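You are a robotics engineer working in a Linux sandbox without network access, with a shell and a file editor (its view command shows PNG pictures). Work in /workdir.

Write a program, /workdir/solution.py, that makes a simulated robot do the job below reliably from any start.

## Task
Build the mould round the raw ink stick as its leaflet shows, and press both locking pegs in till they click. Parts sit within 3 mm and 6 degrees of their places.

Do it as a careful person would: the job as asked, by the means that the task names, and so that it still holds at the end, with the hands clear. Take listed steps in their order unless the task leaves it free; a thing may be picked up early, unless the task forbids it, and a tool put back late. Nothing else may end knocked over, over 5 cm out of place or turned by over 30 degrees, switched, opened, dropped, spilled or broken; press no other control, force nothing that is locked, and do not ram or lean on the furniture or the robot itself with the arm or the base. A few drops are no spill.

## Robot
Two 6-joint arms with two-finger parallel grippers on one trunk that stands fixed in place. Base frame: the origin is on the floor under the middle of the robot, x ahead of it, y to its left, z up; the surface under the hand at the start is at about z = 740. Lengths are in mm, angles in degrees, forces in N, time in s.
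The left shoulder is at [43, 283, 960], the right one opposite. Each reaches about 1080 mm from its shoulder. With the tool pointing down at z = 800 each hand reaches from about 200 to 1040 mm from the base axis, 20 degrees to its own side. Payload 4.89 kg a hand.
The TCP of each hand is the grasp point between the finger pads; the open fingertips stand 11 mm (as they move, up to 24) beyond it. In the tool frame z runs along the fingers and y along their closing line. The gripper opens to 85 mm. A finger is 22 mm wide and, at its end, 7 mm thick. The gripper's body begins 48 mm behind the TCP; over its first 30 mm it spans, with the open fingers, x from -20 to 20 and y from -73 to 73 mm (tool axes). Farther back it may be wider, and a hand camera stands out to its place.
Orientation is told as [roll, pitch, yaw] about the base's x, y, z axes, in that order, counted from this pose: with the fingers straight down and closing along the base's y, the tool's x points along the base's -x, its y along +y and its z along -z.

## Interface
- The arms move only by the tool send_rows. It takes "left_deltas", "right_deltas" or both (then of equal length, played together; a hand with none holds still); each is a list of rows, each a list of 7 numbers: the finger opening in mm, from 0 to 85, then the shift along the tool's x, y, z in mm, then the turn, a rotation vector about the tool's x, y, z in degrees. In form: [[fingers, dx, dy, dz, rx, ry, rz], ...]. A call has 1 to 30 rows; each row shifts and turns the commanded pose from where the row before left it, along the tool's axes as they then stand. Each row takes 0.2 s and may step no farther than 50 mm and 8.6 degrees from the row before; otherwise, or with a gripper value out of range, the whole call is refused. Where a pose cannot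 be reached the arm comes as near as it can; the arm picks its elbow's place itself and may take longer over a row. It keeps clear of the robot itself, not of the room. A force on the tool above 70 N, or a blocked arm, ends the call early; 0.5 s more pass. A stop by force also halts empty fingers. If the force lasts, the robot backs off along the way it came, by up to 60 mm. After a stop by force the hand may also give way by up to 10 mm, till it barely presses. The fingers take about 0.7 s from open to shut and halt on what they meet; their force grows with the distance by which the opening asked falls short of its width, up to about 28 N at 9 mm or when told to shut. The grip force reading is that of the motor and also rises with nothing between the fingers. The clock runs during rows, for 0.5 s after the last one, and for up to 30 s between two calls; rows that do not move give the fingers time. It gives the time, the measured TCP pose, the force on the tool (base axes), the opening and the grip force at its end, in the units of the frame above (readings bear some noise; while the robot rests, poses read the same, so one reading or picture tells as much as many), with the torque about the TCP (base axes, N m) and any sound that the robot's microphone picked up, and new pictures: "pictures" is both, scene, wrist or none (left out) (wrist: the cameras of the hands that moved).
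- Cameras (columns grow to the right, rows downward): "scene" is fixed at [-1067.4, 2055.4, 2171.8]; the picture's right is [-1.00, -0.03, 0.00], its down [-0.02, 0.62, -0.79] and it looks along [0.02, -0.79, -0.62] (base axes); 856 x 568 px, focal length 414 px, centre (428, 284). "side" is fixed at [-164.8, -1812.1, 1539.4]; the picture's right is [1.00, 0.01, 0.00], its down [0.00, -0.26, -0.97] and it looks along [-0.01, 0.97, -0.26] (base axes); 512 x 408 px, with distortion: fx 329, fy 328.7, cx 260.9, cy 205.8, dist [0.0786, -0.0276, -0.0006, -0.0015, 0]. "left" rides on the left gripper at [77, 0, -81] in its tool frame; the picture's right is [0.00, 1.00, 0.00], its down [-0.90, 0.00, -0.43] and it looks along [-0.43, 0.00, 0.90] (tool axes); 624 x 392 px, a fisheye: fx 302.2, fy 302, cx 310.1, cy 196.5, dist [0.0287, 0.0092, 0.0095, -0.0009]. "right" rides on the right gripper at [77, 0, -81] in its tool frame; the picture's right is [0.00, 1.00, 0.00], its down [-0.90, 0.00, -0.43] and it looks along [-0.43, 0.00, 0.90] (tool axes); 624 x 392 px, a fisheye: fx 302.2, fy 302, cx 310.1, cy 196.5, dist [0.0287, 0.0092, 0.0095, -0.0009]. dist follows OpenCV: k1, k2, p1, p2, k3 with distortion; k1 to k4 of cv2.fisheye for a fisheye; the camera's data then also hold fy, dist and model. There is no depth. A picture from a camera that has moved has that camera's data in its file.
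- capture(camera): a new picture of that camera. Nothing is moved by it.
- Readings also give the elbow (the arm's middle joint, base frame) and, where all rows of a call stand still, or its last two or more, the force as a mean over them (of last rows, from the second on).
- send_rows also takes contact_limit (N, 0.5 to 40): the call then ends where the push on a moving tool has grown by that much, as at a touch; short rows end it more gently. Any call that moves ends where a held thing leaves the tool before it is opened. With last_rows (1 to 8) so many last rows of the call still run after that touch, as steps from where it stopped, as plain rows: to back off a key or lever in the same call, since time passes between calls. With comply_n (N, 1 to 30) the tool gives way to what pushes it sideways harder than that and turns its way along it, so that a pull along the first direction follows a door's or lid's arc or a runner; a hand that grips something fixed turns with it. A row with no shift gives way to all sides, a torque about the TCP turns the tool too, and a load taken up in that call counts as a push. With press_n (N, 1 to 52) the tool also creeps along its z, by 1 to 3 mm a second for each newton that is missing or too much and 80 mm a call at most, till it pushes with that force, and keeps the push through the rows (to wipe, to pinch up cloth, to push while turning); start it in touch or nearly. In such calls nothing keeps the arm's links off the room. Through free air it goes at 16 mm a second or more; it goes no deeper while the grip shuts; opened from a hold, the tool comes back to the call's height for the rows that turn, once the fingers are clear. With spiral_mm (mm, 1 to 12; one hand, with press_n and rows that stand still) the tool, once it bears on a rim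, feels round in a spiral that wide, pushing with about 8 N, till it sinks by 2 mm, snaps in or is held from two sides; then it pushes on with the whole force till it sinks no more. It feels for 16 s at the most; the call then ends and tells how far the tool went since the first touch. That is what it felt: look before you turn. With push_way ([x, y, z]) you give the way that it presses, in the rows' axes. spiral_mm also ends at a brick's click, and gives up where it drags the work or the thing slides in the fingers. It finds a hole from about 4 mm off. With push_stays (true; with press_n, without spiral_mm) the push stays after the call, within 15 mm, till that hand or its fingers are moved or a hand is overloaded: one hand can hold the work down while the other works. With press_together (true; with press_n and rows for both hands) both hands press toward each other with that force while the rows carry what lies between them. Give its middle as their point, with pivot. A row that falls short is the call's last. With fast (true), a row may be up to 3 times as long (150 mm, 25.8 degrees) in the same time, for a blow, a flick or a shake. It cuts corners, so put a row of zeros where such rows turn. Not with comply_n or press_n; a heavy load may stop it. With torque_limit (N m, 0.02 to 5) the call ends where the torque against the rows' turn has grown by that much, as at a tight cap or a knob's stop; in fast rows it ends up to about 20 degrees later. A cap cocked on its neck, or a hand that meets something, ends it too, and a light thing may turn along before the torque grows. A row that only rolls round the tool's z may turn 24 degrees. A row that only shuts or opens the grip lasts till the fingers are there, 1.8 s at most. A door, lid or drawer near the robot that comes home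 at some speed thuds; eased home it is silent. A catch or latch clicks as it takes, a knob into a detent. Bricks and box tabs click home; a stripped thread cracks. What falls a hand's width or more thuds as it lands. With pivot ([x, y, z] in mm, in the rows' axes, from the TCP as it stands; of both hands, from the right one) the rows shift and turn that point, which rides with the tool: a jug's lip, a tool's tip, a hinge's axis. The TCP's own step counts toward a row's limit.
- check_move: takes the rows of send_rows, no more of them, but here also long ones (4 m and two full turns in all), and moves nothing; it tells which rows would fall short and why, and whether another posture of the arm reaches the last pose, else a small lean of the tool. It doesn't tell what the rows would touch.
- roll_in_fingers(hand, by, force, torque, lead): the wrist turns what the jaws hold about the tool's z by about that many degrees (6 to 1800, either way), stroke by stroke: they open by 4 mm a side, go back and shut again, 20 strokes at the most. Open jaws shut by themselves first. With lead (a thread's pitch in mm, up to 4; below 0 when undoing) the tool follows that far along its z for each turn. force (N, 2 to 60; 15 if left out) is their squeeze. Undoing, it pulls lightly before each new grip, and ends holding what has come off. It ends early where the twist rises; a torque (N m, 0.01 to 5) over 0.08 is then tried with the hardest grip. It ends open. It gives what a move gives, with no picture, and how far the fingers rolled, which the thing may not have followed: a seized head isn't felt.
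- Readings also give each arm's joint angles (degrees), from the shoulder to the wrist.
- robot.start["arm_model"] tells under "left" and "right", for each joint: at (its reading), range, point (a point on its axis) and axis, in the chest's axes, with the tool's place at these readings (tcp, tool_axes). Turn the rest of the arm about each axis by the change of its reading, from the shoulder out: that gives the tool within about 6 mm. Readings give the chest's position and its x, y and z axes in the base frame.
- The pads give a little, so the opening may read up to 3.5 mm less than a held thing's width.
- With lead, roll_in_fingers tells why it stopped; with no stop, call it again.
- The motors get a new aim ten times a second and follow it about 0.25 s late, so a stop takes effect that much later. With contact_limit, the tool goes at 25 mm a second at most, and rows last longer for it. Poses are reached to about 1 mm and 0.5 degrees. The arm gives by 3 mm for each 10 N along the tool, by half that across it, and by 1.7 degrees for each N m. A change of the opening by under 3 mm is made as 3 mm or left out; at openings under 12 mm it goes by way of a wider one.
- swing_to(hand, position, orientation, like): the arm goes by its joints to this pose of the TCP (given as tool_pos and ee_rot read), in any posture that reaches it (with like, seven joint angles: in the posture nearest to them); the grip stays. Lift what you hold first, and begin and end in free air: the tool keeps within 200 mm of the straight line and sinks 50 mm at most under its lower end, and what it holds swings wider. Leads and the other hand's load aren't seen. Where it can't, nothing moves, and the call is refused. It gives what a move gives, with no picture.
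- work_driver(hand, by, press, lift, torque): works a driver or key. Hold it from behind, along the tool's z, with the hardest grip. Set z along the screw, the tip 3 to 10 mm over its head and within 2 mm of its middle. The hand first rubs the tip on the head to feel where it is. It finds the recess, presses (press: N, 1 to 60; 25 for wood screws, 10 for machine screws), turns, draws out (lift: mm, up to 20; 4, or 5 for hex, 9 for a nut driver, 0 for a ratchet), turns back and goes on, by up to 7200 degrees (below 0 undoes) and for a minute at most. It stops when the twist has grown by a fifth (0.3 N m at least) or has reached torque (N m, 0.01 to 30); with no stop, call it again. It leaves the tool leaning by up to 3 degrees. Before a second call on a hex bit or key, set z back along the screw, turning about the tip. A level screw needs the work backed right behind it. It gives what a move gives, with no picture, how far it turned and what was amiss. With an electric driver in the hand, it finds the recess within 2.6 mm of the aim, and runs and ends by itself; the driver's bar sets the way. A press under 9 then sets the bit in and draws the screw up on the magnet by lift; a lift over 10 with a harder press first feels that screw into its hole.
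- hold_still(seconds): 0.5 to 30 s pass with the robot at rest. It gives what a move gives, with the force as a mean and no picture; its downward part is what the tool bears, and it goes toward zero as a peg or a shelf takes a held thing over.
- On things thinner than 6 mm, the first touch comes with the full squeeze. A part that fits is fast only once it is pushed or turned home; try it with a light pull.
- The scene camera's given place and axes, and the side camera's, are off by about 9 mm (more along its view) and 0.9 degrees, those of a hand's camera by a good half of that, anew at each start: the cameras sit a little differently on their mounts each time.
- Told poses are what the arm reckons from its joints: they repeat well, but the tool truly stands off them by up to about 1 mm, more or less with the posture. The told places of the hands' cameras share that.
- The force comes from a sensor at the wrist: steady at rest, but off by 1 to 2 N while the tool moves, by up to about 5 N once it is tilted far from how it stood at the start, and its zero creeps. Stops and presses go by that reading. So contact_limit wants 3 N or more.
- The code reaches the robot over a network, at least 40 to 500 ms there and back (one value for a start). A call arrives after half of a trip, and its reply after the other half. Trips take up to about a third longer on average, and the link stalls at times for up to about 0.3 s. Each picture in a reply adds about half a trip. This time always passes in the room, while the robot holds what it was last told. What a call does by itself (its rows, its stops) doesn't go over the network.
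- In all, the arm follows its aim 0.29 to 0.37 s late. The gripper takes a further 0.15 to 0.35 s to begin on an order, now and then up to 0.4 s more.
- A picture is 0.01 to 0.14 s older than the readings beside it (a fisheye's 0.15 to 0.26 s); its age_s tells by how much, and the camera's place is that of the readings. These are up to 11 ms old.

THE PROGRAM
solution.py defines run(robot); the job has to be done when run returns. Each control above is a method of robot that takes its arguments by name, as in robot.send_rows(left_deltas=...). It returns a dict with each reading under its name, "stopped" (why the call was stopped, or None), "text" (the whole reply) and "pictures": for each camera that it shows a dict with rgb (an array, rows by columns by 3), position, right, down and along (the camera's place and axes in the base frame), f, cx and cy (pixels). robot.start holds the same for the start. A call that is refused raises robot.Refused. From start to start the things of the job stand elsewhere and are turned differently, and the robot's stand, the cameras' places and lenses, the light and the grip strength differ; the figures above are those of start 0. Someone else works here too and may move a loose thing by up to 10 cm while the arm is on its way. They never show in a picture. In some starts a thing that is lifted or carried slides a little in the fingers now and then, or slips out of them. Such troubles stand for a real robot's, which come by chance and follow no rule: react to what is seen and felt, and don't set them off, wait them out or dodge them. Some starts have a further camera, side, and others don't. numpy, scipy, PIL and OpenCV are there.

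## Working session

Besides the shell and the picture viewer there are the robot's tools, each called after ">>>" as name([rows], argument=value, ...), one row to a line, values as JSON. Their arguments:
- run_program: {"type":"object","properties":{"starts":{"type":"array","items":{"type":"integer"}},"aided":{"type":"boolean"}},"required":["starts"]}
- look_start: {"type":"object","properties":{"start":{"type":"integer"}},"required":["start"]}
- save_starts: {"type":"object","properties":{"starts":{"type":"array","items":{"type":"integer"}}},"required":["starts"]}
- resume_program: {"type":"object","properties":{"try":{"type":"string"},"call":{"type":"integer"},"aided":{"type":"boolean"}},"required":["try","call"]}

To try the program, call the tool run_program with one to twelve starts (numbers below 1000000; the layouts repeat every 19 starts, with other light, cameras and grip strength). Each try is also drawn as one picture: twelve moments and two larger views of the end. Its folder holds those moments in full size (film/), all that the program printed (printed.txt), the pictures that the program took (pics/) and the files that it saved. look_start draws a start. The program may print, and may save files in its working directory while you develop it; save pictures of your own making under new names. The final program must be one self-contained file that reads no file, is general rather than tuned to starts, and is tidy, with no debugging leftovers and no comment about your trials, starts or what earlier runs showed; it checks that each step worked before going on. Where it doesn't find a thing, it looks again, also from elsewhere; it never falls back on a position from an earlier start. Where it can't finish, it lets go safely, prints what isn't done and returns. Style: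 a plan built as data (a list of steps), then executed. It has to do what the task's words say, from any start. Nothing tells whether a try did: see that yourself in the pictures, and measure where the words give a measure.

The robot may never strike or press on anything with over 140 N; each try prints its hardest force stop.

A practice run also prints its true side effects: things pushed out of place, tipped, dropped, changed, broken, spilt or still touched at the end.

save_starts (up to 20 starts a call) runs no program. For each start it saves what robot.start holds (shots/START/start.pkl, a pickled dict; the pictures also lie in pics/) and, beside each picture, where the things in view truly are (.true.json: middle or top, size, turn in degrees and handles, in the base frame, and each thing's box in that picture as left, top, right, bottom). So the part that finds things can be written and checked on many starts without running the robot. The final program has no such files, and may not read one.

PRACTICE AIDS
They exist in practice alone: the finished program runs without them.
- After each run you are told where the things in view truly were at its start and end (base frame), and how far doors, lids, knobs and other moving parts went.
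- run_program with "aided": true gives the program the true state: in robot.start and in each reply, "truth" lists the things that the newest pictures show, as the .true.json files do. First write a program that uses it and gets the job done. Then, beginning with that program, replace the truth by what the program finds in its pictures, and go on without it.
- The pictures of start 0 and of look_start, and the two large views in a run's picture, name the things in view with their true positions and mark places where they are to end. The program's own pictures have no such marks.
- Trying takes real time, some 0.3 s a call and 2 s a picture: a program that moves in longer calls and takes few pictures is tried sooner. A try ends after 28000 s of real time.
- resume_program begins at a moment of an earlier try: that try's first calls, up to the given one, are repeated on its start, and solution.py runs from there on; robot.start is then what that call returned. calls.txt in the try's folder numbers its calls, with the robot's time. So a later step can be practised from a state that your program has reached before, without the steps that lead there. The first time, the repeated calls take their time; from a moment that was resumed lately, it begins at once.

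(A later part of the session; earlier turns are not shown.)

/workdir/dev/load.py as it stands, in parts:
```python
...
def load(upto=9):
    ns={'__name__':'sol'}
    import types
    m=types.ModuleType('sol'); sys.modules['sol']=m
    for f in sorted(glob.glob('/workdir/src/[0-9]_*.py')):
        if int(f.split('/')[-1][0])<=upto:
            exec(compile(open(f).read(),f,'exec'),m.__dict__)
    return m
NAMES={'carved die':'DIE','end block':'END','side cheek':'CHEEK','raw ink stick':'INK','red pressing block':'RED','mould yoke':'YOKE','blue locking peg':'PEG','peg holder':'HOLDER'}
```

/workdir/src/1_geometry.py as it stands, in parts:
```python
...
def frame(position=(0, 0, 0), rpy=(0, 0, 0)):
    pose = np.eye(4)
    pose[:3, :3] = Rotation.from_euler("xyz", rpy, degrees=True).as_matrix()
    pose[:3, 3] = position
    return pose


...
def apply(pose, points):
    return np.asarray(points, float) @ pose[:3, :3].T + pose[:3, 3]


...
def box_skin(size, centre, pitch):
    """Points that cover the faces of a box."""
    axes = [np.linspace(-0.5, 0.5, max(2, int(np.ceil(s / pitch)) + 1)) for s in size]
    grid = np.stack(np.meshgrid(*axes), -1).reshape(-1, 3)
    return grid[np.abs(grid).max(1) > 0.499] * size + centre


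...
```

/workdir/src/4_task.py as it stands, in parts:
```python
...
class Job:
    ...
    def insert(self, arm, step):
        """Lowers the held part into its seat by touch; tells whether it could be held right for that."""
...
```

```bash
cd /workdir && cat src/4_task.py
```

```text
# ---------------------------------------------------------------- the plan

@dataclass(eq=False)
class Step:
    action: str    # the method of Job that does it
    name: str
    kind: Kind
    seat: tuple    # the part's middle in the base's frame
    way_in: tuple = ()    # the places that it passes, from the seat; the first is clear of the mould
    drop: float = 0.0    # how far over its seat the fingers have to let it go


SIDE_NAMES = {-1: "first", 1: "second"}
PLAN = [
    Step("fit", "lay the carved die on its pins", DIE, (0, 0, 6), [(0, 0, 15)]),
    *(Step("fit", f"set the {SIDE_NAMES[s]} end block", END, (s * 53, 0, 14), [(0, 0, 21)]) for s in SIDES),
    *(Step("fit", f"set the {SIDE_NAMES[s]} side cheek", CHEEK, (0, s * 20.9, 14),
           [(0, s * 1.6, 32), (0, s * 1.6, 24), (0, 0, 20)]) for s in SIDES),
    Step("fit", "put in the ink stick", INK, (0, 0, 18), [(0, 0, 21)], drop=12),
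    Step("fit", "put in the pressing block", RED, (0, 0, 33), [(0, 0, 9)]),
    Step("fit", "lay the yoke on the posts", YOKE, (0, 0, 49), [(0, 0, 12)]),
    *(step for s in SIDES for step in (
        Step("fit", f"stick the {SIDE_NAMES[s]} peg in", PEG, (s * POST_AT, 0, 51), [(0, 0, 31)], drop=8),
        Step("press", f"press the {SIDE_NAMES[s]} peg home", PEG, (s * POST_AT, 0, 51)))),
]

TRIES = 8
SEEN = 0.6    # the score from which a thing counts as seen
EASY = 12.0    # degrees that a joint must have left
CARRY = 885.0    # the TCP's height on the way
PARKED = (380, 520, 1000)
SURVEY = [(560, 200, 1060, 0), (700, 230, 1040, 0)]    # x, y to the arm's own side, z, yaw
SEARCH = [(620, 0, 1040, 0), (640, 380, 1040, 0), (760, 100, 1040, 80), (760, 300, 1040, -80)]
BASE_VIEWS = [((0, 0, 0), 290), ((0, 0, 90), 200), ((0, 0, -90), 200), ((0, 0, 0), 190), ((0, -30, 0), 230),
              ((0, -25, 55), 220), ((0, -25, -55), 220)]    # the hand's angles and the camera's distance
NUDGES = [(0, 0), (0, 0), (0, 1), (0, -1), (1, 0), (-1, 0)]


def width_of(kind):
    return kind.size[1]


def grasps(kind):
    """Poses of the hand, in a thing's frame, from which the fingers can take it, each with a cost."""
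    tip = tip_length(width_of(kind))
    if kind is PEG:
        yield frame((-12.5, 0, 0), (0, 45, 180)) @ frame((-3.5, 0, tip - 3.5)), 0
        for turn in (0, 180):
            yield frame((-11, 0, tip - 6), (0, 0, turn)), 0
        return
    reach = min(kind.size[0] / 2 - 12, 56)
    for turn, shift in itertools.product(kind.turns, np.arange(-56, 57, 8)):
        if abs(shift) <= reach:
            yield frame((shift, 0, kind.size[2] / 2 - kind.bite + tip), (0, 0, turn)), abs(shift) / 4


def seat_poses(step, base):
    """All poses of a part that count as sitting in its seat."""
    if step.kind is PEG:
        return [base @ frame(step.seat, (0, 90, turn)) for turn in range(0, 360, 15)]
    return [base @ frame(step.seat, (0, 0, turn)) for turn in step.kind.turns]


class Job:
    """What is known of the workplace, and the skills that the plan's steps are made of."""

    def __init__(self, robot):
        self.arms = [Arm(robot, side) for side in ("left", "right")]
        self.arm = None    # the arm at work; the other one is parked
        self.leaflets, self.loose = [], []
        self.seated = {}    # by step, with poses in the base's frame
        self.failed_grasps = []
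        self.searches = itertools.cycle(itertools.product(SURVEY + SEARCH, self.arms))

    # ------------------------------------------------------------ moving among the things

    def mould(self, base):
        return [Thing(BASE, base)] + [Thing(part.kind, base @ part.pose) for part in self.seated.values()]

    def fixtures(self, arm):
        return self.leaflets + (self.mould(arm.base) if arm.base is not None else [])

    def clearance(self, arm, points, without=None):
        things = self.fixtures(arm) + [Thing(PINS, arm.base)] + self.loose
        return min(thing.distance(points).min() for thing in things if thing is not without)

    def use(self, arm):
        if arm is not self.arm:
            self.park(next(other for other in self.arms if other is not arm))
            self.arm = arm

    def park(self, arm):
        self.travel(arm, frame(np.multiply(PARKED, (1, arm.sign, 1))))

    def travel(self, arm, pose):
        """Goes up, across and down to a pose, drawing back on the way where a leaflet is near."""
        start, goal = arm.aim, arm.chain.waypoint(pose)
        if norm(goal[:2] - start[:2]) < 15 and norm(goal[3:] - start[3:]) < 15:
            return arm.follow([goal], step=15)
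        skin = gripper_skin(arm.asked)[::3]
        if arm.held:
            skin = np.vstack([skin, apply(arm.held.pose, arm.held.kind.shape.points)])
        up, over = (np.r_[end[:2], max(end[2], CARRY), end[3:]] for end in (start, goal))
        for back in (1000, 800, 720, 640, 560):
            route = [up] + [np.r_[min(end[0], back), end[1:]] for end in (up, over)] + [over]
            poses = [posed(point) for a, b in zip(route[1:], route[2:3]) for point in between(a, b, 25, 10)]
            if all(leaflet.distance(apply(pose, skin)).min() > 6 for leaflet in self.leaflets for pose in poses):
                break
        if up[2] > start[2]:
            arm.follow([up], step=15)
        arm.follow(route[1:] + [goal], step=25 if arm.held else 40)

    # ------------------------------------------------------------ looking

    def look_from(self, arm, x, y, z, yaw):
        self.use(arm)
        self.travel(arm, frame((x, y * arm.sign, z), (0, 0, yaw)))
        return arm.look()

    def note_leaflets(self, views):
        found = [leaflet for view in views for leaflet in spot(view, LEAFLET) if leaflet.score > 0.5]
        self.leaflets = []
        for leaflet in sorted(found, key=lambda leaflet: -leaflet.score):
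            if all(apart(leaflet.pose, other.pose) > 400 for other in self.leaflets):
                self.leaflets.append(leaflet)

    def take_stock(self, arm, view):
        """Puts what a view shows of the loose things in place of what was known of that area."""
        fixtures = self.fixtures(arm)
        found = [thing for kind in LOOSE_KINDS for thing in detect(view, kind, others=fixtures)]
        hidden = [thing for thing in self.loose if agreement(view, thing.kind, thing.pose, fixtures)[2] < 0.95]
        self.loose = distinct(thing for thing in found + hidden if thing.score > SEEN
                              and min(fixed.distance([thing.pose[:3, 3]])[0] for fixed in fixtures) > 0)

    def viewpoint(self, arm, base, rpy, distance):
        """A pose with the base in the middle of the picture, or as near to it as the arm reaches."""
        centred = frame(base[:3, 3] + (0, 0, 15), rpy) @ frame((77 - 0.43 * distance, 0, 0.9 * distance - 81))
        inward = arm.chain.points[0] - base[:3, 3]
        for shift in range(0, 80, 15):
            pose = frame(shift * inward / norm(inward) * (1, 1, 0)) @ centred
            if arm.chain.ease(pose) > EASY:
                return pose
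        return None

    def calibrate_camera(self, arm, rough):
        views, sightings = [], []
        for pose in (self.viewpoint(arm, rough, *way) for way in BASE_VIEWS):
            if pose is not None:
                self.travel(arm, pose)
                view = arm.look()
                base = sight_base(view)
                if base.score > 0.5:
                    views.append(view)
                    sightings.append(base.pose)
        if len(views) < 3:
            raise Setback("the base was not seen well enough")
        mount, base = calibrate(views, sightings)
        for view in views:
            view.remount(mount)
        if np.median([agreement(view, BASE, base)[0] for view in views]) < 0.6:
            raise Setback("the views of the base do not agree")
        arm.mount = mount
        arm.base = base if base[1, 0] > 0 else base @ frame(rpy=(0, 0, 180))

    def survey(self):
        """Finds the base and the leaflets, calibrates both cameras, and takes stock of the parts."""
        views = {arm: [self.look_from(arm, *place) for place in SURVEY] for arm in self.arms}
        every_view = sum(views.values(), [])
        self.note_leaflets(every_view)
        base = max(map(sight_base, every_view), key=lambda thing: thing.score)
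        for place, arm in itertools.product(SEARCH, self.arms):
            if base.score < 0.5:
                base = sight_base(self.look_from(arm, *place))
        if base.score < 0.5:
            raise Setback("the mould's base was not found")
        for arm in reversed(self.arms):
            self.use(arm)
            self.calibrate_camera(arm, frame((*base.pose[:2, 3], TABLE + PLATE[2])))
            for view in views[arm]:
                view.remount(arm.mount)
        self.note_leaflets(every_view)
        for arm in self.arms:
            for view in views[arm]:
                self.take_stock(arm, view)

    def find(self, kind, near=None):
        """A loose part of this kind, sought from other places where none is known."""
        for _ in range(2 * len(SURVEY + SEARCH)):
            known = [thing for thing in self.loose if thing.kind is kind]
            if known:
                return min(known, key=lambda thing: -thing.score if near is None else apart(thing.pose, near))
            place, arm = next(self.searches)
            self.take_stock(arm, self.look_from(arm, *place))
        raise Setback(f"no {kind.name} was found")

    def measure_held(self, arm, view):
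        """Finds how the part sits in the fingers now, where it may have slid or swung."""
        hand, kind = arm.pose, arm.held.kind
        was = hand @ arm.held.pose
        stayed = fit_pose([view], kind, was, (0.3, 0.5, 0.15, 0.2, 0.15, 0.3), (1, 0.5, 0.5), axes=hand[:3, :3])
        pivot = hand @ frame((0, 0, -15))
        slides = [inv(stayed) @ pivot @ frame((x, 0, z), (0, swing, 0)) @ inv(pivot) @ stayed
                  for x, z, swing in itertools.product(np.arange(-10, 11), np.arange(-10, 5), range(-20, 21, 2))]
        slid = fit_pose([view], kind, slide_onto_edges(view, kind, stayed, slides), (2, 0.2, 2, 0.2, 2, 0.2),
                        (1, 0.5, 0.5), axes=hand[:3, :3])
        marks = [agreement(view, kind, pose)[0] for pose in (stayed, slid)]
        print("  hyp", marks, spelled(inv(hand) @ stayed).round(2), spelled(inv(hand) @ slid).round(2))
        arm.held.pose = inv(hand) @ (slid if marks[1] > marks[0] + 0.15 else stayed)

    def measure_base(self, arm, view):
        """The base's pose as the arm reckons it in its present posture."""
        others = self.mould(arm.base)[1:] + self.loose
        if arm.held:
            others.append(Thing(arm.held.kind, arm.pose @ arm.held.pose))
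        return fit_pose([view], BASE, arm.base, (1, 1, 0.2, 0.05, 0.05, 0.3), (1.5, 0.8, 0.5), others)

    # ------------------------------------------------------------ picking up and putting down

    def seating(self, arm, step, held, base):
        """The easiest pose of the hand that brings a part, held like this, to its seat; or None."""
        skin, choices = gripper_skin(width_of(step.kind) + 6), []
        for seat in seat_poses(step, base):
            hand = raised(seat, step.drop) @ inv(held)
            if tilt(hand) < 60 and self.clearance(arm, apply(hand, skin)) > 0.3:
                ease = arm.chain.ease(hand, raised(hand, CARRY - hand[2, 3]))
                nearness = askew(hand, arm.pose) < 10 and arm.held is not None
                if ease > EASY - 4 * nearness:
                    choices.append((min(ease, 45) + 100 * nearness - abs(angles(hand)[2]) / 10, hand))
        return max(choices, key=lambda choice: choice[0], default=(0, None))[1]

    def choose_grasp(self, thing, step, direct_only=False):
        """The arm and the hand's pose (in the thing's frame) that take a part best; or None."""
        skin, choices = gripper_skin(width_of(thing.kind) + 9), []
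        for grasp, cost in grasps(thing.kind):
            hand = thing.pose @ grasp
            room = self.clearance(self.arm, apply(hand, skin), without=thing)
            cost += 15 * sum(apart(hand, other) < 5 and askew(hand, other) < 20 for other in self.failed_grasps)
            for arm in self.arms if room > 1 else ():
                ease = arm.chain.ease(hand, raised(hand, CARRY - hand[2, 3]))
                if ease > EASY:
                    choices.append((cost - 3 * min(room, 6) - min(ease, 40) / 5 - 2 * (arm is self.arm), arm, grasp))
        choices.sort(key=lambda choice: choice[0])
        for cost, arm, grasp in choices:
            if cost < choices[0][0] + 25 and self.seating(arm, step, inv(grasp), arm.base) is not None:
                return arm, grasp
        return None if direct_only or not choices else choices[0][1:]

    def pick(self, step):
        thing, looked = self.find(step.kind), None
        for _ in range(6):
            choice = self.choose_grasp(thing, step)
            if choice is None:
                self.loose.remove(thing)
                raise Setback(f"the fingers cannot get at the {step.kind.name}")
            arm, grasp = choice
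            hand = thing.pose @ grasp
            if looked is not None and arm is self.arm and apart(hand, looked) < 20 and askew(hand, looked) < 20:
                return self.take(arm, thing, grasp)
            self.use(arm)
            arm.asked, looked = OPEN, hand
            self.travel(arm, raised(hand, CARRY - hand[2, 3]))
            self.take_stock(arm, arm.look())
            thing = self.find(step.kind, near=thing.pose)
        raise Setback(f"the {step.kind.name} was not found where it had been seen")

    def take(self, arm, thing, grasp):
        """Comes down on a part, with a last close look, and shuts the fingers on it."""
        kind = thing.kind
        arm.asked = width_of(kind) + 9
        arm.move(raised(thing.pose @ grasp, 30), step=20)
        others = [other for other in self.fixtures(arm) + self.loose if other is not thing]
        seen = measure(arm.look(), kind, thing.pose, others)
        if seen.score < 0.5 or apart(seen.pose, thing.pose) > 4:
            raise Setback(f"the {kind.name} has moved")
        hand = seen.pose @ grasp
        self.failed_grasps.append(hand)
        arm.move(raised(hand, 22))
        if arm.feel([(0, 0, -22)], limit=7, step=2):
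            raise Setback(f"the fingers met something at the {kind.name}")
        arm.grip(SHUT)
        if not -4.5 < arm.opening - width_of(kind) < 1.5:
            raise Setback(f"the fingers missed the {kind.name}")
        self.failed_grasps.pop()
        self.loose.remove(thing)
        offset = (inv(arm.pose) @ seen.pose)[:3, 3] - inv(grasp)[:3, 3]
        arm.held = Thing(kind, frame(offset * (1, 0, 1)) @ inv(grasp))
        return arm

    def let_go(self, arm):
        """Opens the fingers a little and draws them up."""
        arm.grip(min(OPEN, max(arm.opening, 0) + 8))
        arm.held = None
        arm.lift(max(30.0, CARRY - 25 - arm.aim[2]))

    def set_down(self, arm, step):
        """Lays the held part on a free spot of the table from where it can be taken to its seat."""
        kind, skin = arm.held.kind, gripper_skin(width_of(step.kind) + 9)
        spots = sorted(itertools.product(range(-240, 241, 40), range(100, 221, 30)), key=lambda spot: norm(spot))
        for (u, v), yaw in itertools.product(spots, range(0, 360, 30)):
            thing = Thing(kind, arm.base @ frame((u, v, kind.size[2] / 2 - PLATE[2]), (0, 0, yaw)))
            hand = thing.pose @ inv(arm.held.pose)
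            if (self.clearance(arm, apply(thing.pose, kind.shape.points)) > 22
                    and self.clearance(arm, apply(hand, skin)) > 8 and arm.chain.ease(hand, raised(hand, 110)) > EASY
                    and self.choose_grasp(thing, step, direct_only=True)):
                break
        else:
            raise Setback(f"there is no room to lay the {kind.name} down")
        self.travel(arm, raised(hand, 25))
        arm.feel([(0, 0, -27)], limit=5)
        self.let_go(arm)
        self.loose.append(thing)

    # ------------------------------------------------------------ the plan's actions

    def line_up(self, arm, step, nudge):
        """Brings the held part over the way in by sight; returns the hand's pose for the seat, and the base."""
        base, height = arm.base, None
        for _ in range(4):
            hand = self.seating(arm, step, arm.held.pose, base)
            if hand is None:
                return None, base
            entry = frame(base[:3, :3] @ np.add(step.way_in[0], (*nudge, -step.drop))) @ hand
            if height is None:
                height = max(25.0, CARRY - 15 - entry[2, 3])
                self.travel(arm, raised(entry, height))
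            elif apart(entry, arm.pose) < 0.9 and askew(entry, arm.pose) < 0.5:
                break
            else:
                arm.approach(entry)
            view = arm.look()
            self.measure_held(arm, view)
            base = self.measure_base(arm, view)
        return hand, base

    def insert(self, arm, step):
        """Lowers the held part into its seat by touch; tells whether it could be held right for that."""
        for nudge in NUDGES:
            hand, base = self.line_up(arm, step, nudge)
            if hand is None:
                return False
            way = np.array([*step.way_in[1:], (0, 0, step.drop - 1.5)]) - step.way_in[0]
            arm.feel(way @ base[:3, :3].T, limit=10)
            if arm.pose[2, 3] - hand[2, 3] < 2:
                return True
            arm.lift(step.way_in[0][2] + 5)
        raise Setback(f"the {step.kind.name} does not go in")

    def fit(self, step):
        arm = self.pick(step)
        if self.seating(arm, step, arm.held.pose, arm.base) is None or not self.insert(arm, step):
            self.set_down(arm, step)
            raise Setback(f"the {step.kind.name} has to be taken anew")
        part = arm.pose @ arm.held.pose
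        seat = min(seat_poses(step, arm.base), key=lambda seat: askew(seat, part))
        self.let_go(arm)
        view = arm.look()
        base = self.measure_base(arm, view)
        seen = measure(view, step.kind, part if step.kind is PEG else seat, self.mould(base), spread=(1, 1, 2, 1, 1, 2))
        self.seated[step] = Thing(step.kind, inv(base) @ seen.pose)

    def press(self, step):
        head = frame((*step.seat[:2], step.seat[2] + PEG.size[0] / 2 + tip_length(SHUT)), (0, 0, -90))
        arm = self.arm
        hand = arm.base @ head
        arm.asked = SHUT
        self.travel(arm, raised(hand, 22))
        arm.feel([(0, 0, -22)], limit=4)
        arm.feel([(0, 0, -25)], limit=38, step=0.85)
        arm.lift(40)

    def recover(self):
        arm = self.arm
        if arm.held and arm.opening > width_of(arm.held.kind) - 5:
            raise RuntimeError("still holding")
        self.let_go(arm)


def run(robot):
    job = Job(robot)
    job.survey()
    for step in PLAN:
        for _ in range(TRIES):
            try:
                getattr(job, step.action)(step)
                break
            except Setback as setback:
                print(f"{step.name}: {setback}")
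                job.recover()
        else:
            print("Not done:", "; ".join(left.name for left in PLAN[PLAN.index(step):]))
            break
    job.park(job.arm)
```

```bash
cd /workdir && cat dev/vw.py dev/lg.sh dev/load.py dev/t_size.py dev/t_layout.py && ls runs runs/009_start0 | head -80
```

```text
import sys,pickle,glob; sys.path.insert(0,'/workdir/dev')
from load import *
import numpy as np, cv2
S=load(4)
KINDS={k.name:k for k in S.LOOSE_KINDS+(S.BASE,)}
def rundir(r): return glob.glob(f"/workdir/runs/{r}")[0] if "_" in str(r) else glob.glob(f"/workdir/runs/{int(r):03d}_*")[0]
def get(r,n,mount=None):
    m=pickle.load(open(f'{rundir(r)}/v{int(n):03d}.pkl','rb'))
    pic=dict(m['picture']); pic['rgb']=cv2.imdecode(m['png'],1)[:,:,::-1].copy()
    v=S.View(pic,m['hand'],m['opening'],m['mount'] if mount is None else mount); v.rgb=pic['rgb']; v.meta=m
    return v
def draw(v,things,k=3,crop=None,mask=True,gamma=0.75):
    rgb=(255*(v.rgb/255.)**gamma).astype(np.uint8)
    img=cv2.resize(rgb[:,:,::-1],None,fx=k,fy=k,interpolation=cv2.INTER_CUBIC)
    if mask:
        cs,_=cv2.findContours(cv2.resize(v.clear,None,fx=k,fy=k,interpolation=cv2.INTER_NEAREST),cv2.RETR_LIST,cv2.CHAIN_APPROX_NONE)
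        cv2.drawContours(img,cs,-1,(255,128,0),1)
    for t,col in things:
        _,px,_,_=v.edges(t.kind.shape,t.pose,[o for o,_ in things if o is not t and o.kind is not t.kind])
        for p in px: cv2.circle(img,(int((p[0]+.5)*k),int((p[1]+.5)*k)),1,col,-1)
    if crop: img=img[crop[1]*k:crop[3]*k,crop[0]*k:crop[2]*k]
    return img
def scene(v):
    m=v.meta; out=[]
    if m['base'] is not None:
        out.append((S.Thing(S.BASE,m['base']),(0,255,255)))
        out+=[(S.Thing(KINDS[n],m['base']@p),(255,255,0)) for n,p in m['seated']]
    if m['held']: out.append((S.Thing(KINDS[m['held'][0]],m['hand']@m['held'][1]),(0,255,0)))
    out+=[(S.Thing(KINDS[n],p),(255,0,255)) for n,p in m['loose']]
    return out
if __name__=='__main__':
    r=sys.argv[1]; mode=sys.argv[2]; ims=[]
    for n in sys.argv[3:]:
        v=get(r,n)
        if mode=='full': im=draw(v,scene(v),k=1 if len(sys.argv)>7 else 2 if len(sys.argv)==4 else 1)
        elif mode=='raw': im=draw(v,[],k=1 if len(sys.argv)>4 else 2,mask=False)
        elif mode=='rawc': im=draw(v,[],k=3,crop=(210,110,410,340),mask=False)
        else: im=draw(v,scene(v),k=3,crop=(210,110,410,340))
        cv2.putText(im,str(n),(5,20),0,0.7,(0,0,255),2); ims.append(im)
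    cols=min(len(ims),3 if mode in('crop','rawc') else 2 if len(ims)<5 else 3)
    while len(ims)%cols: ims.append(ims[0]*0)
    cv2.imwrite('/workdir/view/v.png',np.vstack([np.hstack(ims[i:i+cols]) for i in range(0,len(ims),cols)]))
#!/bin/bash
# lg.sh run_start pattern
f=/workdir/runs/$1/log.txt; [ -f $f ] || f=/workdir/runs/$1/printed.txt
sed -e 's/np.float64//g' -e 's/; the commanded pose now lies[^|]*| \[[^]]*\]//' $f | grep -v "stock\|sight\|  base\|approach" 
import glob, sys
def load(upto=9):
    ns={'__name__':'sol'}
    import types
    m=types.ModuleType('sol'); sys.modules['sol']=m
    for f in sorted(glob.glob('/workdir/src/[0-9]_*.py')):
        if int(f.split('/')[-1][0])<=upto:
            exec(compile(open(f).read(),f,'exec'),m.__dict__)
    return m
NAMES={'carved die':'DIE','end block':'END','side cheek':'CHEEK','raw ink stick':'INK','red pressing block':'RED','mould yoke':'YOKE','blue locking peg':'PEG','peg holder':'HOLDER'}
import sys,re,json; sys.path.insert(0,'/workdir/dev')
from vw import *
import collections
np.set_printoptions(suppress=True,linewidth=200)
items=collections.defaultdict(list)
for run in sys.argv[1:]:
    import os
    f=rundir(run)+'/log.txt'
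    if not os.path.exists(f): f=rundir(run)+'/printed.txt'
    L=open(f).read().split('\n')
    for i,l in enumerate(L):
        m=re.match(r'  measure take (.*?):(\S+)@(\[.*?\])',l)
        if m and float(m[2])>0.6:
            n=int(re.search(r'view(\d+)',L[i-1])[1]); items[m[1]].append((get(run,n),S.posed(np.array(json.loads(m[3])))))
def offsets(v,kind,pose):
    pose=S.fit_pose([v],kind,pose,(2,2,0.01,0.01,0.01,2),(1,.5,.5))
    pts,px,nr,_=v.edges(kind.shape,pose,())
    off,st=v.nearest_edges(px,nr,2.5)
    c=v.project(pose[:3,3][None])
    sgn=np.sign(((px-c)*nr).sum(1))
    d=np.linalg.norm(S.apply(pose,pts)-v.eye,axis=1)/302
    return pts,off*sgn*d,st,pose
for name,its in items.items():
    kind=KINDS[name]; res=collections.defaultdict(list)
    for v,pose in its:
        pts,off,st,pose=offsets(v,kind,pose)
        e=S.apply(np.linalg.inv(pose),v.eye); sx=np.sign(e[0]); h=np.array(kind.size)/2
        if kind is S.END and abs(e[1])>abs(e[0]): pts=pts[:,[1,0,2]]; sx=np.sign(e[1])
        for p,o,s in zip(pts,off,st):
            if s<10: continue
            if kind is S.PEG: key=('head' if p[0]<-3.9 else 'shaft', int(p[0]//5))
            else:
                endish=abs(p[0])>h[0]-1.5; side=abs(p[1])>h[1]-1.5
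                key=('near' if p[0]*sx>0 else 'far')+('top' if p[2]>h[2]-1.5 else 'bot' if p[2]<1.5-h[2] else 'vert') if endish else 'side' if side else 'hole'
            res[key].append(o)
    print(name,len(its),{k:(round(float(np.median(x)),2),len(x)) for k,x in sorted(res.items())})
import sys,pickle,json,glob; sys.path.insert(0,'/workdir/dev')
from load import *
import numpy as np
S=load(1)
lay={}
for d in glob.glob('shots/*'):
    st=int(d.split('/')[1])
    for f in glob.glob(d+'/pics/*.true.json'):
        for t in json.load(open(f))['things']:
            L=lay.setdefault(st%19,[])
            if not any(x['name']==t['name'] and np.linalg.norm(np.array(x['centre'])-t['centre'])<12 for x in L): L.append(t)
pickle.dump(lay,open('dev/layouts.pkl','wb'))
def pose(t):
    if t['tilt']==90: return S.frame(t['centre'],(0,0,t['yaw'])),(t['size'][2],t['size'][0],t['size'][1])
    return S.frame(t['centre'],(0,0,t['yaw'])),t['size']
for k in sorted(lay):
    L=lay[k]
    print(k,len([t for t in L if t['name'] in NAMES]),[(t['name'],t['centre'],t['size'],t['yaw'],t['tilt']) for t in L if 'leaf' in t['name']])
    parts=[t for t in L if t['name'] in NAMES and t['name']!='peg holder']
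    oth=[t for t in L if t['name'] not in NAMES and 'leaf' not in t['name']]
    best=[]
    for p in parts:
        P,s=pose(p); pts=S.apply(P,S.box_skin(s,(0,0,0),5))
        for o in oth:
            best.append((round(S.box_distance(*pose(o),pts).min()),p['name'],o['name']))
    print('    ',sorted(best)[:2])
runs:
002_start3
003_start0
004_start0
005_start0
008_start0
009_start0
009_start1
009_start2
009_start3

runs/009_start0:
calls.txt
film
film.png
pics
printed.txt
solution.py
v000.pkl
v001.pkl
v002.pkl
v003.pkl
v004.pkl
v005.pkl
v006.pkl
v007.pkl
v008.pkl
v009.pkl
v010.pkl
v011.pkl
v012.pkl
v013.pkl
v014.pkl
v015.pkl
v016.pkl
v017.pkl
v018.pkl
v019.pkl
v020.pkl
v021.pkl
v022.pkl
v023.pkl
v024.pkl
v025.pkl
v026.pkl
v027.pkl
v028.pkl
v029.pkl
v030.pkl
v031.pkl
v032.pkl
v033.pkl
v034.pkl
v035.pkl
v036.pkl
v037.pkl
v038.pkl
v039.pkl
v040.pkl
v041.pkl
v042.pkl
v043.pkl
v044.pkl
v045.pkl
v046.pkl
v047.pkl
v048.pkl
v049.pkl
v050.pkl
v051.pkl
v052.pkl
v053.pkl
v054.pkl
v055.pkl
v056.pkl
v057.pkl
v058.pkl
v059.pkl
v060.pkl
v061.pkl
```

View /workdir/start0/pics/000_left.png

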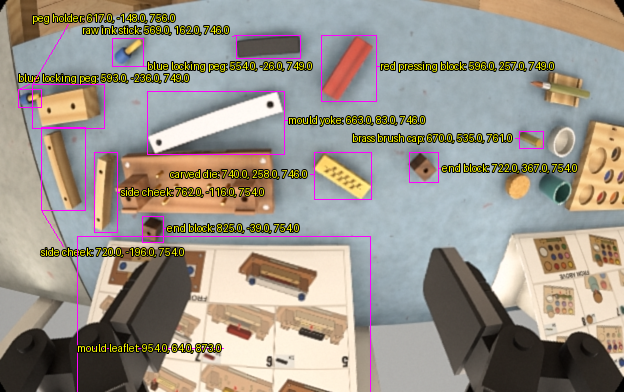

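```bash
cd /workdir && dev/lg.sh 009_start0 | cut -c1-260 | grep -v "^  view\|hyp\|  held" | sed -n 1,140p
```

```text
  leaflets [leaflet:0.78@[856.0, 64.0, 740.0, 0.0, -0.0, 90.0]]
  calibrated right [0.6, -0.32, 3.64, -0.49, -0.42, 0.03] [746.24, 50.07, 760.47, -0.05, -0.02, 90.1]
  calibrated left [1.6, 4.23, 15.9, -0.37, -0.11, -0.04] [747.19, 50.26, 759.36, 0.03, 0.01, 89.89]
  leaflets [leaflet:0.81@[864.0, 76.0, 740.0, 0.0, -0.0, 90.0]]
> fit [lay the carved die on its pins]
> take [left, carved die:1.00@[740.26, 257.67, 746.1, 0.0, -0.01, 55.64], [0.0, 0.0, 20.75, 0.0, -0.0, 0.0]]
  measure take carved die:0.98@[740.24, 257.75, 746.2, 0.0, -0.02, 55.67] from [740.26, 257.67, 746.1, 0.0, -0.01, 55.64]
  send t=170.5 {'contact_limit': 7} -> None | [] at [740.0, 257.6, 766.7, 0.1, -0.0, 55.7] aim [740.19, 257.55, 767.0, 0.01, -0.03, 55.67] F [-0.2, 1.1, 0.0] T [-0.14, -0.02, 0.02] open 32.9
  grip 0.0 -> 23.9 force 27.9
  taken carved die:1.00@[0.2, 0.0, -20.5, 0.0, -0.0, 0.0] planned [0.0, 0.0, -20.75, 0.0, -0.0, 0.0]
> line_up [left, lay the carved die on its pins, [0, 0]]
  TRUE in hand carved die [ -0.2  -0.6 -20.6] -90.0 0
  TRUE in hand carved die [ -0.1  -0.  -20.9] -90.0 0
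  send t=189.5 {'contact_limit': 10} -> None | [] at [747.0, 50.3, 786.5, 0.1, -0.1, 89.7] aim [746.83, 50.11, 784.44, 0.02, -0.03, 89.82] F [-1.5, 0.7, 6.0] T [0.14, 0.05, 0.05] open 23.9
  grip 31.9 -> 31.9 force 0.1
  measure fit carved die:0.94@[747.59, 50.57, 765.99, 0.14, 0.02, 89.64] from [747.19, 50.27, 765.36, 0.03, 0.01, 89.89]
  seated carved die:1.00@[0.19, -0.2, 6.55, 0.13, 0.03, -0.25]
> fit [set the first end block]
> take [left, end block:1.00@[721.99, 366.78, 753.91, 0.0, 0.0, 48.04], [0.0, 0.0, 28.75, 0.0, -0.0, 0.0]]
  measure take end block:0.00@[721.99, 366.78, 753.91, 0.0, 0.0, 48.04] from [721.99, 366.78, 753.91, 0.0, 0.0, 48.04]
set the first end block: the end block has moved
> recover []
  grip 40.9 -> 40.9 force 0.1
> fit [set the first end block]
> take [left, end block:0.94@[784.38, 301.73, 753.92, -0.0, 0.0, 39.23], [0.0, 0.0, 28.75, 0.0, -0.0, 0.0]]
  measure take end block:0.99@[784.49, 302.2, 753.73, -0.0, -0.02, 39.4] from [784.38, 301.73, 753.92, -0.0, 0.0, 39.23]
  send t=225.3 {'contact_limit': 7} -> None | [] at [784.5, 301.7, 782.7, 0.0, -0.0, 39.2] aim [784.6, 302.11, 782.57, -0.0, -0.02, 39.39] F [0.2, 0.2, 0.1] T [-0.03, 0.05, 0.02] open 32.5
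  grip 0.0 -> 23.9 force 27.5
  taken end block:1.00@[0.31, 0.0, -28.97, 0.0, -0.0, 0.0] planned [0.0, 0.0, -28.75, 0.0, -0.0, 0.0]
> line_up [left, set the first end block, [0, 0]]
  TRUE in hand end block [ -1.   -0.3 -28. ] 0.0 0
  TRUE in hand end block [ -0.7  -0.1 -28. ] 0.0 0
  send t=250.2 {'contact_limit': 10} -> None | [] at [747.0, -2.4, 802.4, 0.0, -0.0, 89.7] aim [746.83, -2.33, 801.04, -0.01, 0.07, 89.9] F [-0.3, 1.5, 4.6] T [-0.11, 0.13, 0.02] open 23.9
  grip 31.9 -> 31.9 force 0.1
  measure fit end block:0.93@[747.44, -2.13, 771.92, 0.1, 0.97, 89.71] from [747.09, -2.73, 773.37, 0.03, 0.01, 89.89]
  seated end block:1.00@[-52.43, -0.28, 12.54, 0.08, 0.96, -0.25]
> fit [set the second end block]
> take [right, end block:1.00@[824.39, -39.17, 753.94, -0.01, -0.0, 70.6], [0.0, 0.0, 28.75, 0.0, -0.0, -90.0]]
  measure take end block:1.00@[824.89, -39.4, 753.89, -0.02, 0.0, 70.47] from [824.39, -39.17, 753.94, -0.01, -0.0, 70.6]
  send t=279.0 {'contact_limit': 7} -> None | [] at [825.1, -39.2, 782.6, -0.3, 0.1, -19.6] aim [824.8, -39.32, 782.67, -0.01, -0.01, -19.53] F [-0.3, -0.5, 0.0] T [0.04, -0.06, 0.01] open 32.9
  grip 0.0 -> 23.9 force 28.1
  taken end block:1.00@[-0.08, 0.0, -28.81, 0.0, -0.0, 90.0] planned [-0.0, 0.0, -28.75, 0.0, -0.0, 90.0]
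> line_up [right, set the second end block, [0, 0]]
  send t=283.0 {} -> stopped in row 8 (right hand): the held thing left the tool; the commanded pose is now the measured one | ['stopped in row 8 (right hand): the held thing left the tool; the commanded pose is now the measured one'] at [824.9, -39.4, 884.3, 
set the second end block: the right arm stopped: stopped in row 8 (right hand): the held thing left the tool; the commanded pose is now the measured one
> recover []
  grip 8.0 -> 8.0 force 0.0
> fit [set the second end block]
> take [right, end block:0.98@[823.94, -39.97, 753.97, -0.01, -0.0, 70.05], [0.0, 0.0, 28.75, 0.0, -0.0, -90.0]]
  measure take end block:1.00@[824.08, -40.12, 753.87, -0.02, -0.0, 70.77] from [823.94, -39.97, 753.97, -0.01, -0.0, 70.05]
  send t=319.7 {'contact_limit': 7} -> None | [] at [824.6, -40.3, 782.6, -0.1, -0.3, -19.1] aim [824.02, -40.12, 782.68, -0.02, -0.06, -19.21] F [-0.1, 0.2, 0.1] T [-0.04, -0.03, 0.04] open 33.2
  grip 0.0 -> 23.9 force 27.7
  taken end block:1.00@[-0.7, 0.0, -28.82, 0.0, -0.0, 90.0] planned [-0.0, 0.0, -28.75, 0.0, -0.0, 90.0]
> line_up [right, set the second end block, [0, 0]]
  send t=326.5 {} -> stopped in row 6 (right hand): the held thing left the tool; the commanded pose is now the measured one | ['heard: thud', 'stopped in row 6 (right hand): the held thing left the tool; the commanded pose is now the measured one'] at [797.9,
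set the second end block: the right arm stopped: stopped in row 6 (right hand): the held thing left the tool; the commanded pose is now the measured one
> recover []
  grip 8.0 -> 8.0 force 0.1
> fit [set the second end block]
set the second end block: the fingers cannot get at the end block
> recover []
  grip 85.0 -> 85.1 force 0.0
> fit [set the second end block]
set the second end block: the fingers cannot get at the end block
> recover []
  grip 39.9 -> 40.1 force 0.2
> fit [set the second end block]
set the second end block: the fingers cannot get at the end block
> recover []
  grip 85.0 -> 85.1 force 0.0
> fit [set the second end block]
> take [left, end block:1.00@[813.94, -21.22, 753.93, -0.0, 0.0, 61.07], [0.0, 0.0, 28.75, 0.0, -0.0, -90.0]]
  measure take end block:0.98@[814.18, -21.33, 753.77, -0.01, 0.01, 61.2] from [813.94, -21.22, 753.93, -0.0, 0.0, 61.07]
  send t=404.8 {'contact_limit': 7} -> None | [] at [814.8, -21.8, 781.8, 0.1, 0.1, -28.7] aim [814.3, -21.38, 782.34, 0.0, -0.01, -28.79] F [0.2, 1.0, 0.4] T [-0.13, 0.06, 0.0] open 33.2
  grip 0.0 -> 23.9 force 27.8
  taken end block:1.00@[-0.77, 0.0, -28.04, 0.0, -0.0, 90.0] planned [-0.0, 0.0, -28.75, 0.0, -0.0, 90.0]
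> line_up [left, set the second end block, [0, 0]]
  TRUE in hand end block [ -1.3   0.4 -28.4] 90.0 0
  TRUE in hand end block [ -1.4   0.2 -28. ] 90.0 0
  send t=425.2 {'contact_limit': 10} -> None | [] at [747.1, 104.1, 801.9, -0.2, -0.1, 89.7] aim [747.19, 104.39, 800.17, -0.02, 0.0, 89.94] F [0.1, -0.7, 4.1] T [-0.21, 0.09, 0.0] open 23.9
  grip 31.9 -> 32.5 force 0.0
  measure fit end block:0.89@[747.53, 103.47, 773.21, 0.32, -0.06, 179.81] from [747.3, 103.27, 773.35, 0.01, -0.03, 179.89]
  seated end block:1.00@[52.86, -0.44, 13.87, 0.31, -0.04, 89.89]
> fit [set the first side cheek]
> take [right, side cheek:1.00@[719.73, -196.36, 754.17, -0.0, -0.01, 1.54], [0.0, 0.0, 26.05, 0.0, -0.0, 0.0]]
  measure take side cheek:1.00@[719.46, -196.24, 754.52, 0.0, -0.03, 1.53] from [719.73, -196.36, 754.17, -0.0, -0.01, 1.54]
  send t=453.7 {'contact_limit': 7} -> None | [] at [719.5, -196.2, 780.7, -0.2, 0.1, 1.7] aim [719.42, -196.3, 780.63, -0.01, -0.03, 1.54] F [0.1, 0.4, 0.2] T [-0.08, 0.02, 0.03] open 24.3
  grip 0.0 -> 16.0 force 27.6
  taken side cheek:1.00@[0.0, 0.0, -26.18, 0.0, -0.0, 0.0] planned [0.0, 0.0, -26.05, 0.0, -0.0, 0.0]
> line_up [right, set the first side cheek, [0, 0]]
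  TRUE in hand side cheek [  0.5   0.  -26.6] 90.0 0
  TRUE in hand side cheek [  0.6   0.1 -26.9] 90.0 0
  send t=476.7 {'contact_limit': 10} -> None | [] at [767.9, 50.8, 800.7, -0.2, 0.0, -89.9] aim [768.03, 50.68, 799.17, 0.01, 0.07, -90.02] F [-4.4, -1.1, 4.3] T [0.0, 0.09, -0.04] open 16.0
  grip 24.0 -> 23.9 force 0.0
  measure fit side cheek:1.00@[767.16, 49.82, 775.12, 0.05, 0.12, -89.94] from [767.12, 50.1, 774.49, 0.05, 0.02, -89.9]
  seated side cheek:1.00@[-0.08, -20.89, 14.57, 0.0, 0.09, 179.98]
> fit [set the second side cheek]
> take [right, side cheek:1.00@[760.92, -116.36, 754.18, 0.0, 0.01, 157.13], [0.0, 0.0, 26.05, 0.0, -0.0, 180.0]]
  measure take side cheek:1.00@[760.87, -116.68, 754.65, -0.0, 0.04, 157.15] from [760.92, -116.36, 754.18, 0.0, 0.01, 157.13]
  send t=498.6 {'contact_limit': 7} -> None | [] at [761.1, -117.2, 780.9, 0.1, -0.2, -23.0] aim [760.96, -116.82, 780.7, 0.01, -0.06, -22.86] F [0.2, 0.2, -0.2] T [-0.06, 0.01, 0.03] open 25.6
  grip 0.0 -> 16.0 force 28.3
  taken side cheek:1.00@[-0.5, 0.0, -26.35, 0.0, -0.0, -180.0] planned [-0.0, -0.0, -26.05, 0.0, -0.0, -180.0]
> line_up [right, set the second side cheek, [0, 0]]
  send t=502.9 {} -> stopped in row 10 (right hand): the held thing left the tool; the commanded pose is now the measured one | ['heard: thud', 'stopped in row 10 (right hand): the held thing left the tool; the commanded pose is now the measured one'] at [761.
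set the second side cheek: the right arm stopped: stopped in row 10 (right hand): the held thing left the tool; the commanded pose is now the measured one
> recover []
  grip 8.0 -> 8.0 force 0.1
> fit [set the second side cheek]
set the second side cheek: no side cheek was found
> recover []
  grip 40.5 -> 40.5 force 0.1
> fit [set the second side cheek]
set the second side cheek: no side cheek was found
> recover []
  grip 48.5 -> 48.5 force 0.0
> fit [set the second side cheek]
set the second side cheek: no side cheek was found
> recover []
  grip 56.5 -> 56.4 force 0.1
> fit [set the second side cheek]
set the second side cheek: no side cheek was found
> recover []
  grip 64.4 -> 64.4 force 0.1
> fit [set the second side cheek]
set the second side cheek: no side cheek was found
> recover []
  grip 72.4 -> 72.4 force 0.1
> fit [set the second side cheek]
set the second side cheek: no side cheek was found
> recover []
  grip 80.4 -> 80.4 force 0.0
> fit [set the second side cheek]
set the second side cheek: no side cheek was found
> recover []
  grip 85.0 -> 85.1 force 0.1
Not done: set the second side cheek; put in the ink stick; put in the pressing block; lay the yoke on the posts; stick the first peg in; press the first peg home; stick the second peg in; press the second peg home
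```

```bash
cd /workdir && python3 - <<'E'
import pickle,numpy as np
lay=pickle.load(open('dev/layouts.pkl','rb'))
import sys; sys.path.insert(0,'dev')
from load import *
for k in sorted(lay):
    L=lay[k]
    print(k,' '.join(f"{NAMES[t['name']]}({t['centre'][0]:.0f},{t['centre'][1]:.0f},{t['yaw']:.0f})" for t in L if t['name'] in NAMES))
print([ (t['name'],t['centre'],t['size']) for t in lay[0] if t['name'] not in NAMES])
E
```

```text
0 DIE(740,258,-124) END(722,367,-42) CHEEK(720,-196,-178) END(825,-39,-19) CHEEK(762,-116,157) INK(569,162,92) RED(596,257,-31) YOKE(663,83,105) PEG(593,-236,-179) PEG(554,-26,117) HOLDER(617,-148,-90)
1 DIE(616,249,-67) END(601,29,-156) CHEEK(550,-144,175) END(506,218,-63) CHEEK(717,-295,2) INK(764,-11,104) RED(545,-33,15) YOKE(492,-276,85) PEG(519,130,139) PEG(615,-362,82) HOLDER(567,-298,-90)
2 DIE(597,198,-158) END(716,195,-169) CHEEK(749,-159,93) END(644,349,43) CHEEK(657,-256,49) INK(516,287,48) RED(784,370,12) YOKE(554,70,-157) PEG(638,290,-173) PEG(678,-117,-63) HOLDER(567,-148,-90)
3 DIE(679,339,40) END(530,227,111) CHEEK(740,-293,-49) END(476,5,-178) CHEEK(725,-179,-29) INK(529,165,13) RED(734,187,-89) YOKE(600,121,89) PEG(542,-57,179) PEG(510,-298,-163) HOLDER(567,-198,-90)
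4 DIE(799,251,121) END(719,329,-174) CHEEK(791,-134,110) END(647,263,-117) CHEEK(772,-235,-177) INK(676,399,122) RED(724,226,-65) YOKE(587,129,44) PEG(561,-6,-139) PEG(827,41,-169) HOLDER(617,-148,-90)
5 DIE(571,216,38) END(818,-34,-35) CHEEK(740,-147,2) END(545,80,-139) CHEEK(814,-262,174) INK(733,292,-67) RED(799,237,-89) YOKE(624,-2,-99) PEG(662,210,97) PEG(712,-260,-56) HOLDER(617,-198,-90)
6 DIE(665,303,136) END(769,338,35) CHEEK(725,-139,-91) END(853,312,-55) CHEEK(722,9,-85) INK(737,235,7) RED(844,226,131) YOKE(647,31,-97) PEG(782,-159,-94) PEG(804,-222,89) HOLDER(667,-148,-90)
7 DIE(579,208,-81) END(534,28,-113) CHEEK(672,-254,-31) END(480,59,-108) CHEEK(511,-240,91) INK(663,176,71) RED(774,208,-75) YOKE(599,-101,-102) PEG(723,64,61) PEG(512,-350,121) HOLDER(567,-298,-90)
8 DIE(591,134,0) END(491,121,-171) CHEEK(738,-225,-114) END(604,-131,9) CHEEK(668,-349,14) INK(699,269,144) RED(709,149,-113) YOKE(544,-2,35) PEG(501,-139,-115) PEG(661,-173,162) HOLDER(567,-248,-90)
9 DIE(570,300,9) END(690,408,-44) CHEEK(676,-68,-29) END(602,53,-67) CHEEK(552,-213,35) INK(555,391,108) RED(721,302,-144) YOKE(537,134,-101) PEG(856,-156,-174) PEG(784,-150,-143) HOLDER(567,-98,-90)
10 DIE(669,306,-65) END(613,188,26) CHEEK(549,-241,-81) END(701,200,-3) CHEEK(759,-230,-18) INK(576,24,-133) RED(766,314,38) YOKE(658,50,-93) PEG(790,-303,-94) PEG(610,-340,-171) HOLDER(617,-248,-90)
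11 DIE(576,132,-23) END(622,-7,125) CHEEK(591,-335,-171) END(671,117,-94) CHEEK(806,-223,-28) INK(502,-118,-94) RED(528,36,-87) YOKE(572,-50,-90) PEG(841,-329,-47) PEG(627,-76,140) HOLDER(567,-248,-90)
12 DIE(616,-135,-119) END(717,127,1) CHEEK(488,-251,-87) END(644,104,27) CHEEK(676,-276,60) INK(578,244,43) RED(727,176,179) YOKE(506,-40,-67) PEG(582,-335,177) PEG(763,-14,133) HOLDER(567,-248,-90)
13 DIE(579,384,-30) END(506,110,165) CHEEK(590,76,-105) END(824,373,-62) CHEEK(793,-193,-168) INK(767,236,-109) RED(499,54,-8) YOKE(621,241,-3) PEG(588,186,155) PEG(494,-39,89) HOLDER(567,-148,-90)
14 DIE(566,314,49) END(681,257,15) CHEEK(572,-2,-87) END(755,219,140) CHEEK(766,-37,-92) INK(737,329,-110) RED(506,56,133) YOKE(552,150,13) PEG(633,-222,166) PEG(619,37,108) HOLDER(567,-148,-90)
15 DIE(568,163,-25) END(585,259,-6) CHEEK(621,-177,-178) END(573,333,-50) CHEEK(722,-34,0) INK(600,396,-9) RED(758,345,-43) YOKE(671,266,-90) PEG(676,126,-111) PEG(594,57,19) HOLDER(617,-98,-90)
16 DIE(541,204,120) END(773,-150,24) CHEEK(691,-267,-174) END(496,112,-171) CHEEK(665,-386,31) INK(504,-180,111) RED(729,136,-113) YOKE(602,-86,70) PEG(493,-32,-169) PEG(480,-321,-123) HOLDER(567,-298,-90)
17 DIE(932,219,-167) END(662,82,43) CHEEK(870,-121,94) END(593,102,146) CHEEK(820,-344,176) INK(674,166,92) RED(799,141,-121) YOKE(645,-32,-134) PEG(856,-27,-11) PEG(812,-204,-152) HOLDER(667,-248,-90)
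18 DIE(622,20,83) END(780,283,101) CHEEK(798,-273,-99) END(771,115,11) CHEEK(651,-224,61) INK(603,392,74) RED(639,293,18) YOKE(554,37,83) PEG(485,-111,-174) PEG(715,-114,95) HOLDER(567,-148,-90)
[('brass brush cap', [670.0, 535.0, 761.0], [13.0, 13.0, 42.0]), ('pocket brush', [589.0, 585.0, 752.0], [13.0, 13.0, 126.0]), ('brush rest', [590.0, 600.0, 746.0], [70.0, 44.0, 11.0]), ('cork stopper', [747.0, 537.0, 751.0], [40.0, 40.0, 22.0]), ('white mixing dish', [670.0, 612.0, 749.0], [48.0, 48.0, 18.0]), ('white-bound cane', [621.0, -655.0, 755.0], [19.0, 19.0, 102.0]), ('red-bound cane', [667.0, -655.0, 755.0], [19.0, 19.0, 102.0]), ('blue-bound cane', [575.0, -655.0, 755.0], [19.0, 19.0, 102.0]), ('black-bound cane', [713.0, -655.0, 755.0], [19.0, 19.0, 102.0]), ('cane rest', [642.0, -655.0, 746.0], [100.0, 190.0, 12.0]), ('mould leaflet', [954.0, 64.0, 873.0], [420.0, 193.0, 265.0])]
```

```bash
cd /workdir && python3 - <<'E'
import pickle,numpy as np,sys
sys.path.insert(0,'dev')
from load import *
S=load(3)
lay=pickle.load(open('dev/layouts.pkl','rb'))
def pose(t):
    if t['tilt']==90: return S.frame(t['centre'],(0,0,t['yaw'])),(t['size'][2],t['size'][0],t['size'][1])
    return S.frame(t['centre'],(0,0,t['yaw'])),t['size']
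for k in sorted(lay):
    L=lay[k]; parts=[t for t in L if t['name'] in NAMES]; h=[t for t in L if t['name']=='peg holder'][0]
    out=[]
    for o in L:
        if o['name'] in NAMES or o['name']=='mould leaflet': continue
        P,s=pose(o); pts=S.apply(P,S.box_skin(s,(0,0,0),8))
        d=min(np.linalg.norm(pts[:,:2]-p['centre'][:2],axis=1).min() for p in parts)
        if d<190: out.append(f"{o['name']}@({o['centre'][0]:.0f},{o['centre'][1]-h['centre'][1]-198:.0f}) d{d:.0f} h{pts[:,2].max()-740:.0f}")
    print(k,out[:4])
st=pickle.load(open('shots/0/start.pkl','rb'))
m=st['arm_model']['left']
np.set_printoptions(suppress=True,precision=1)
print(np.array(m['point'])+st['chest position']);print(np.array(m['axis']).round(2));print(m['range'],m['at'],m['tcp'])
E
```

```text
0 ['brass brush cap@(670,485) d168 h42', 'cork stopper@(747,487) d150 h22']
1 ['brass brush cap@(620,485) d130 h42', 'pocket brush@(539,535) d180 h18', 'cork stopper@(697,487) d133 h22', 'brush rest@(540,550) d175 h12']
2 ['brass brush cap@(620,485) d180 h42', 'cork stopper@(697,487) d162 h22']
3 ['brass brush cap@(620,485) d149 h42', 'cork stopper@(697,487) d128 h22']
4 ['brass brush cap@(670,485) d130 h42', 'cork stopper@(747,487) d129 h22', 'pocket brush@(589,535) d181 h18', 'brush rest@(590,550) d178 h12']
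5 ['cork stopper@(747,487) d175 h22']
6 ['cork stopper@(797,487) d179 h22']
7 ['brass brush cap@(620,485) d174 h42', 'cork stopper@(697,487) d169 h22']
8 ['brass brush cap@(620,485) d175 h42', 'cork stopper@(697,487) d148 h22']
9 ['brass brush cap@(620,485) d182 h42', 'cork stopper@(697,487) d159 h22']
10 ['brass brush cap@(670,485) d123 h42', 'cork stopper@(747,487) d103 h22', 'teal water pot@(747,565) d181 h42', 'white mixing dish@(670,562) d182 h18']
11 []
12 ['brass brush cap@(620,485) d188 h42']
13 ['brass brush cap@(620,485) d149 h42', 'cork stopper@(697,487) d165 h22', 'brush rest@(540,550) d182 h12']
14 ['cork stopper@(697,487) d189 h22']
15 []
16 ['brass brush cap@(620,485) d189 h42']
17 []
18 []
[[  60.2  420.   960. ]
 [  43.5  283.   960. ]
 [  43.5  283.   960. ]
 [ 185.3  397.7 1365.6]
 [ 569.   350.9 1300.9]
 [ 553.7  224.8 1300.9]
 [ 652.8  212.7 1200.8]]
[[ 0.   0.  -1. ]
 [ 0.1  1.   0. ]
 [ 0.   0.   0. ]
 [ 0.1  1.   0. ]
 [-0.1 -1.   0. ]
 [ 1.  -0.1 -0. ]
 [ 0.   0.   1. ]]
[[-170.0, 170.0], [-95.0, 112.0], [0.0, 0.0], [2.0, 164.0], [-66.0, 273.0], [-170.0, 170.0], [-175.0, 175.0]] [6.95, 17.36, 0.0, 82.14, 99.44, 89.98, 6.91] [652.4, 212.7, 98.7]
```

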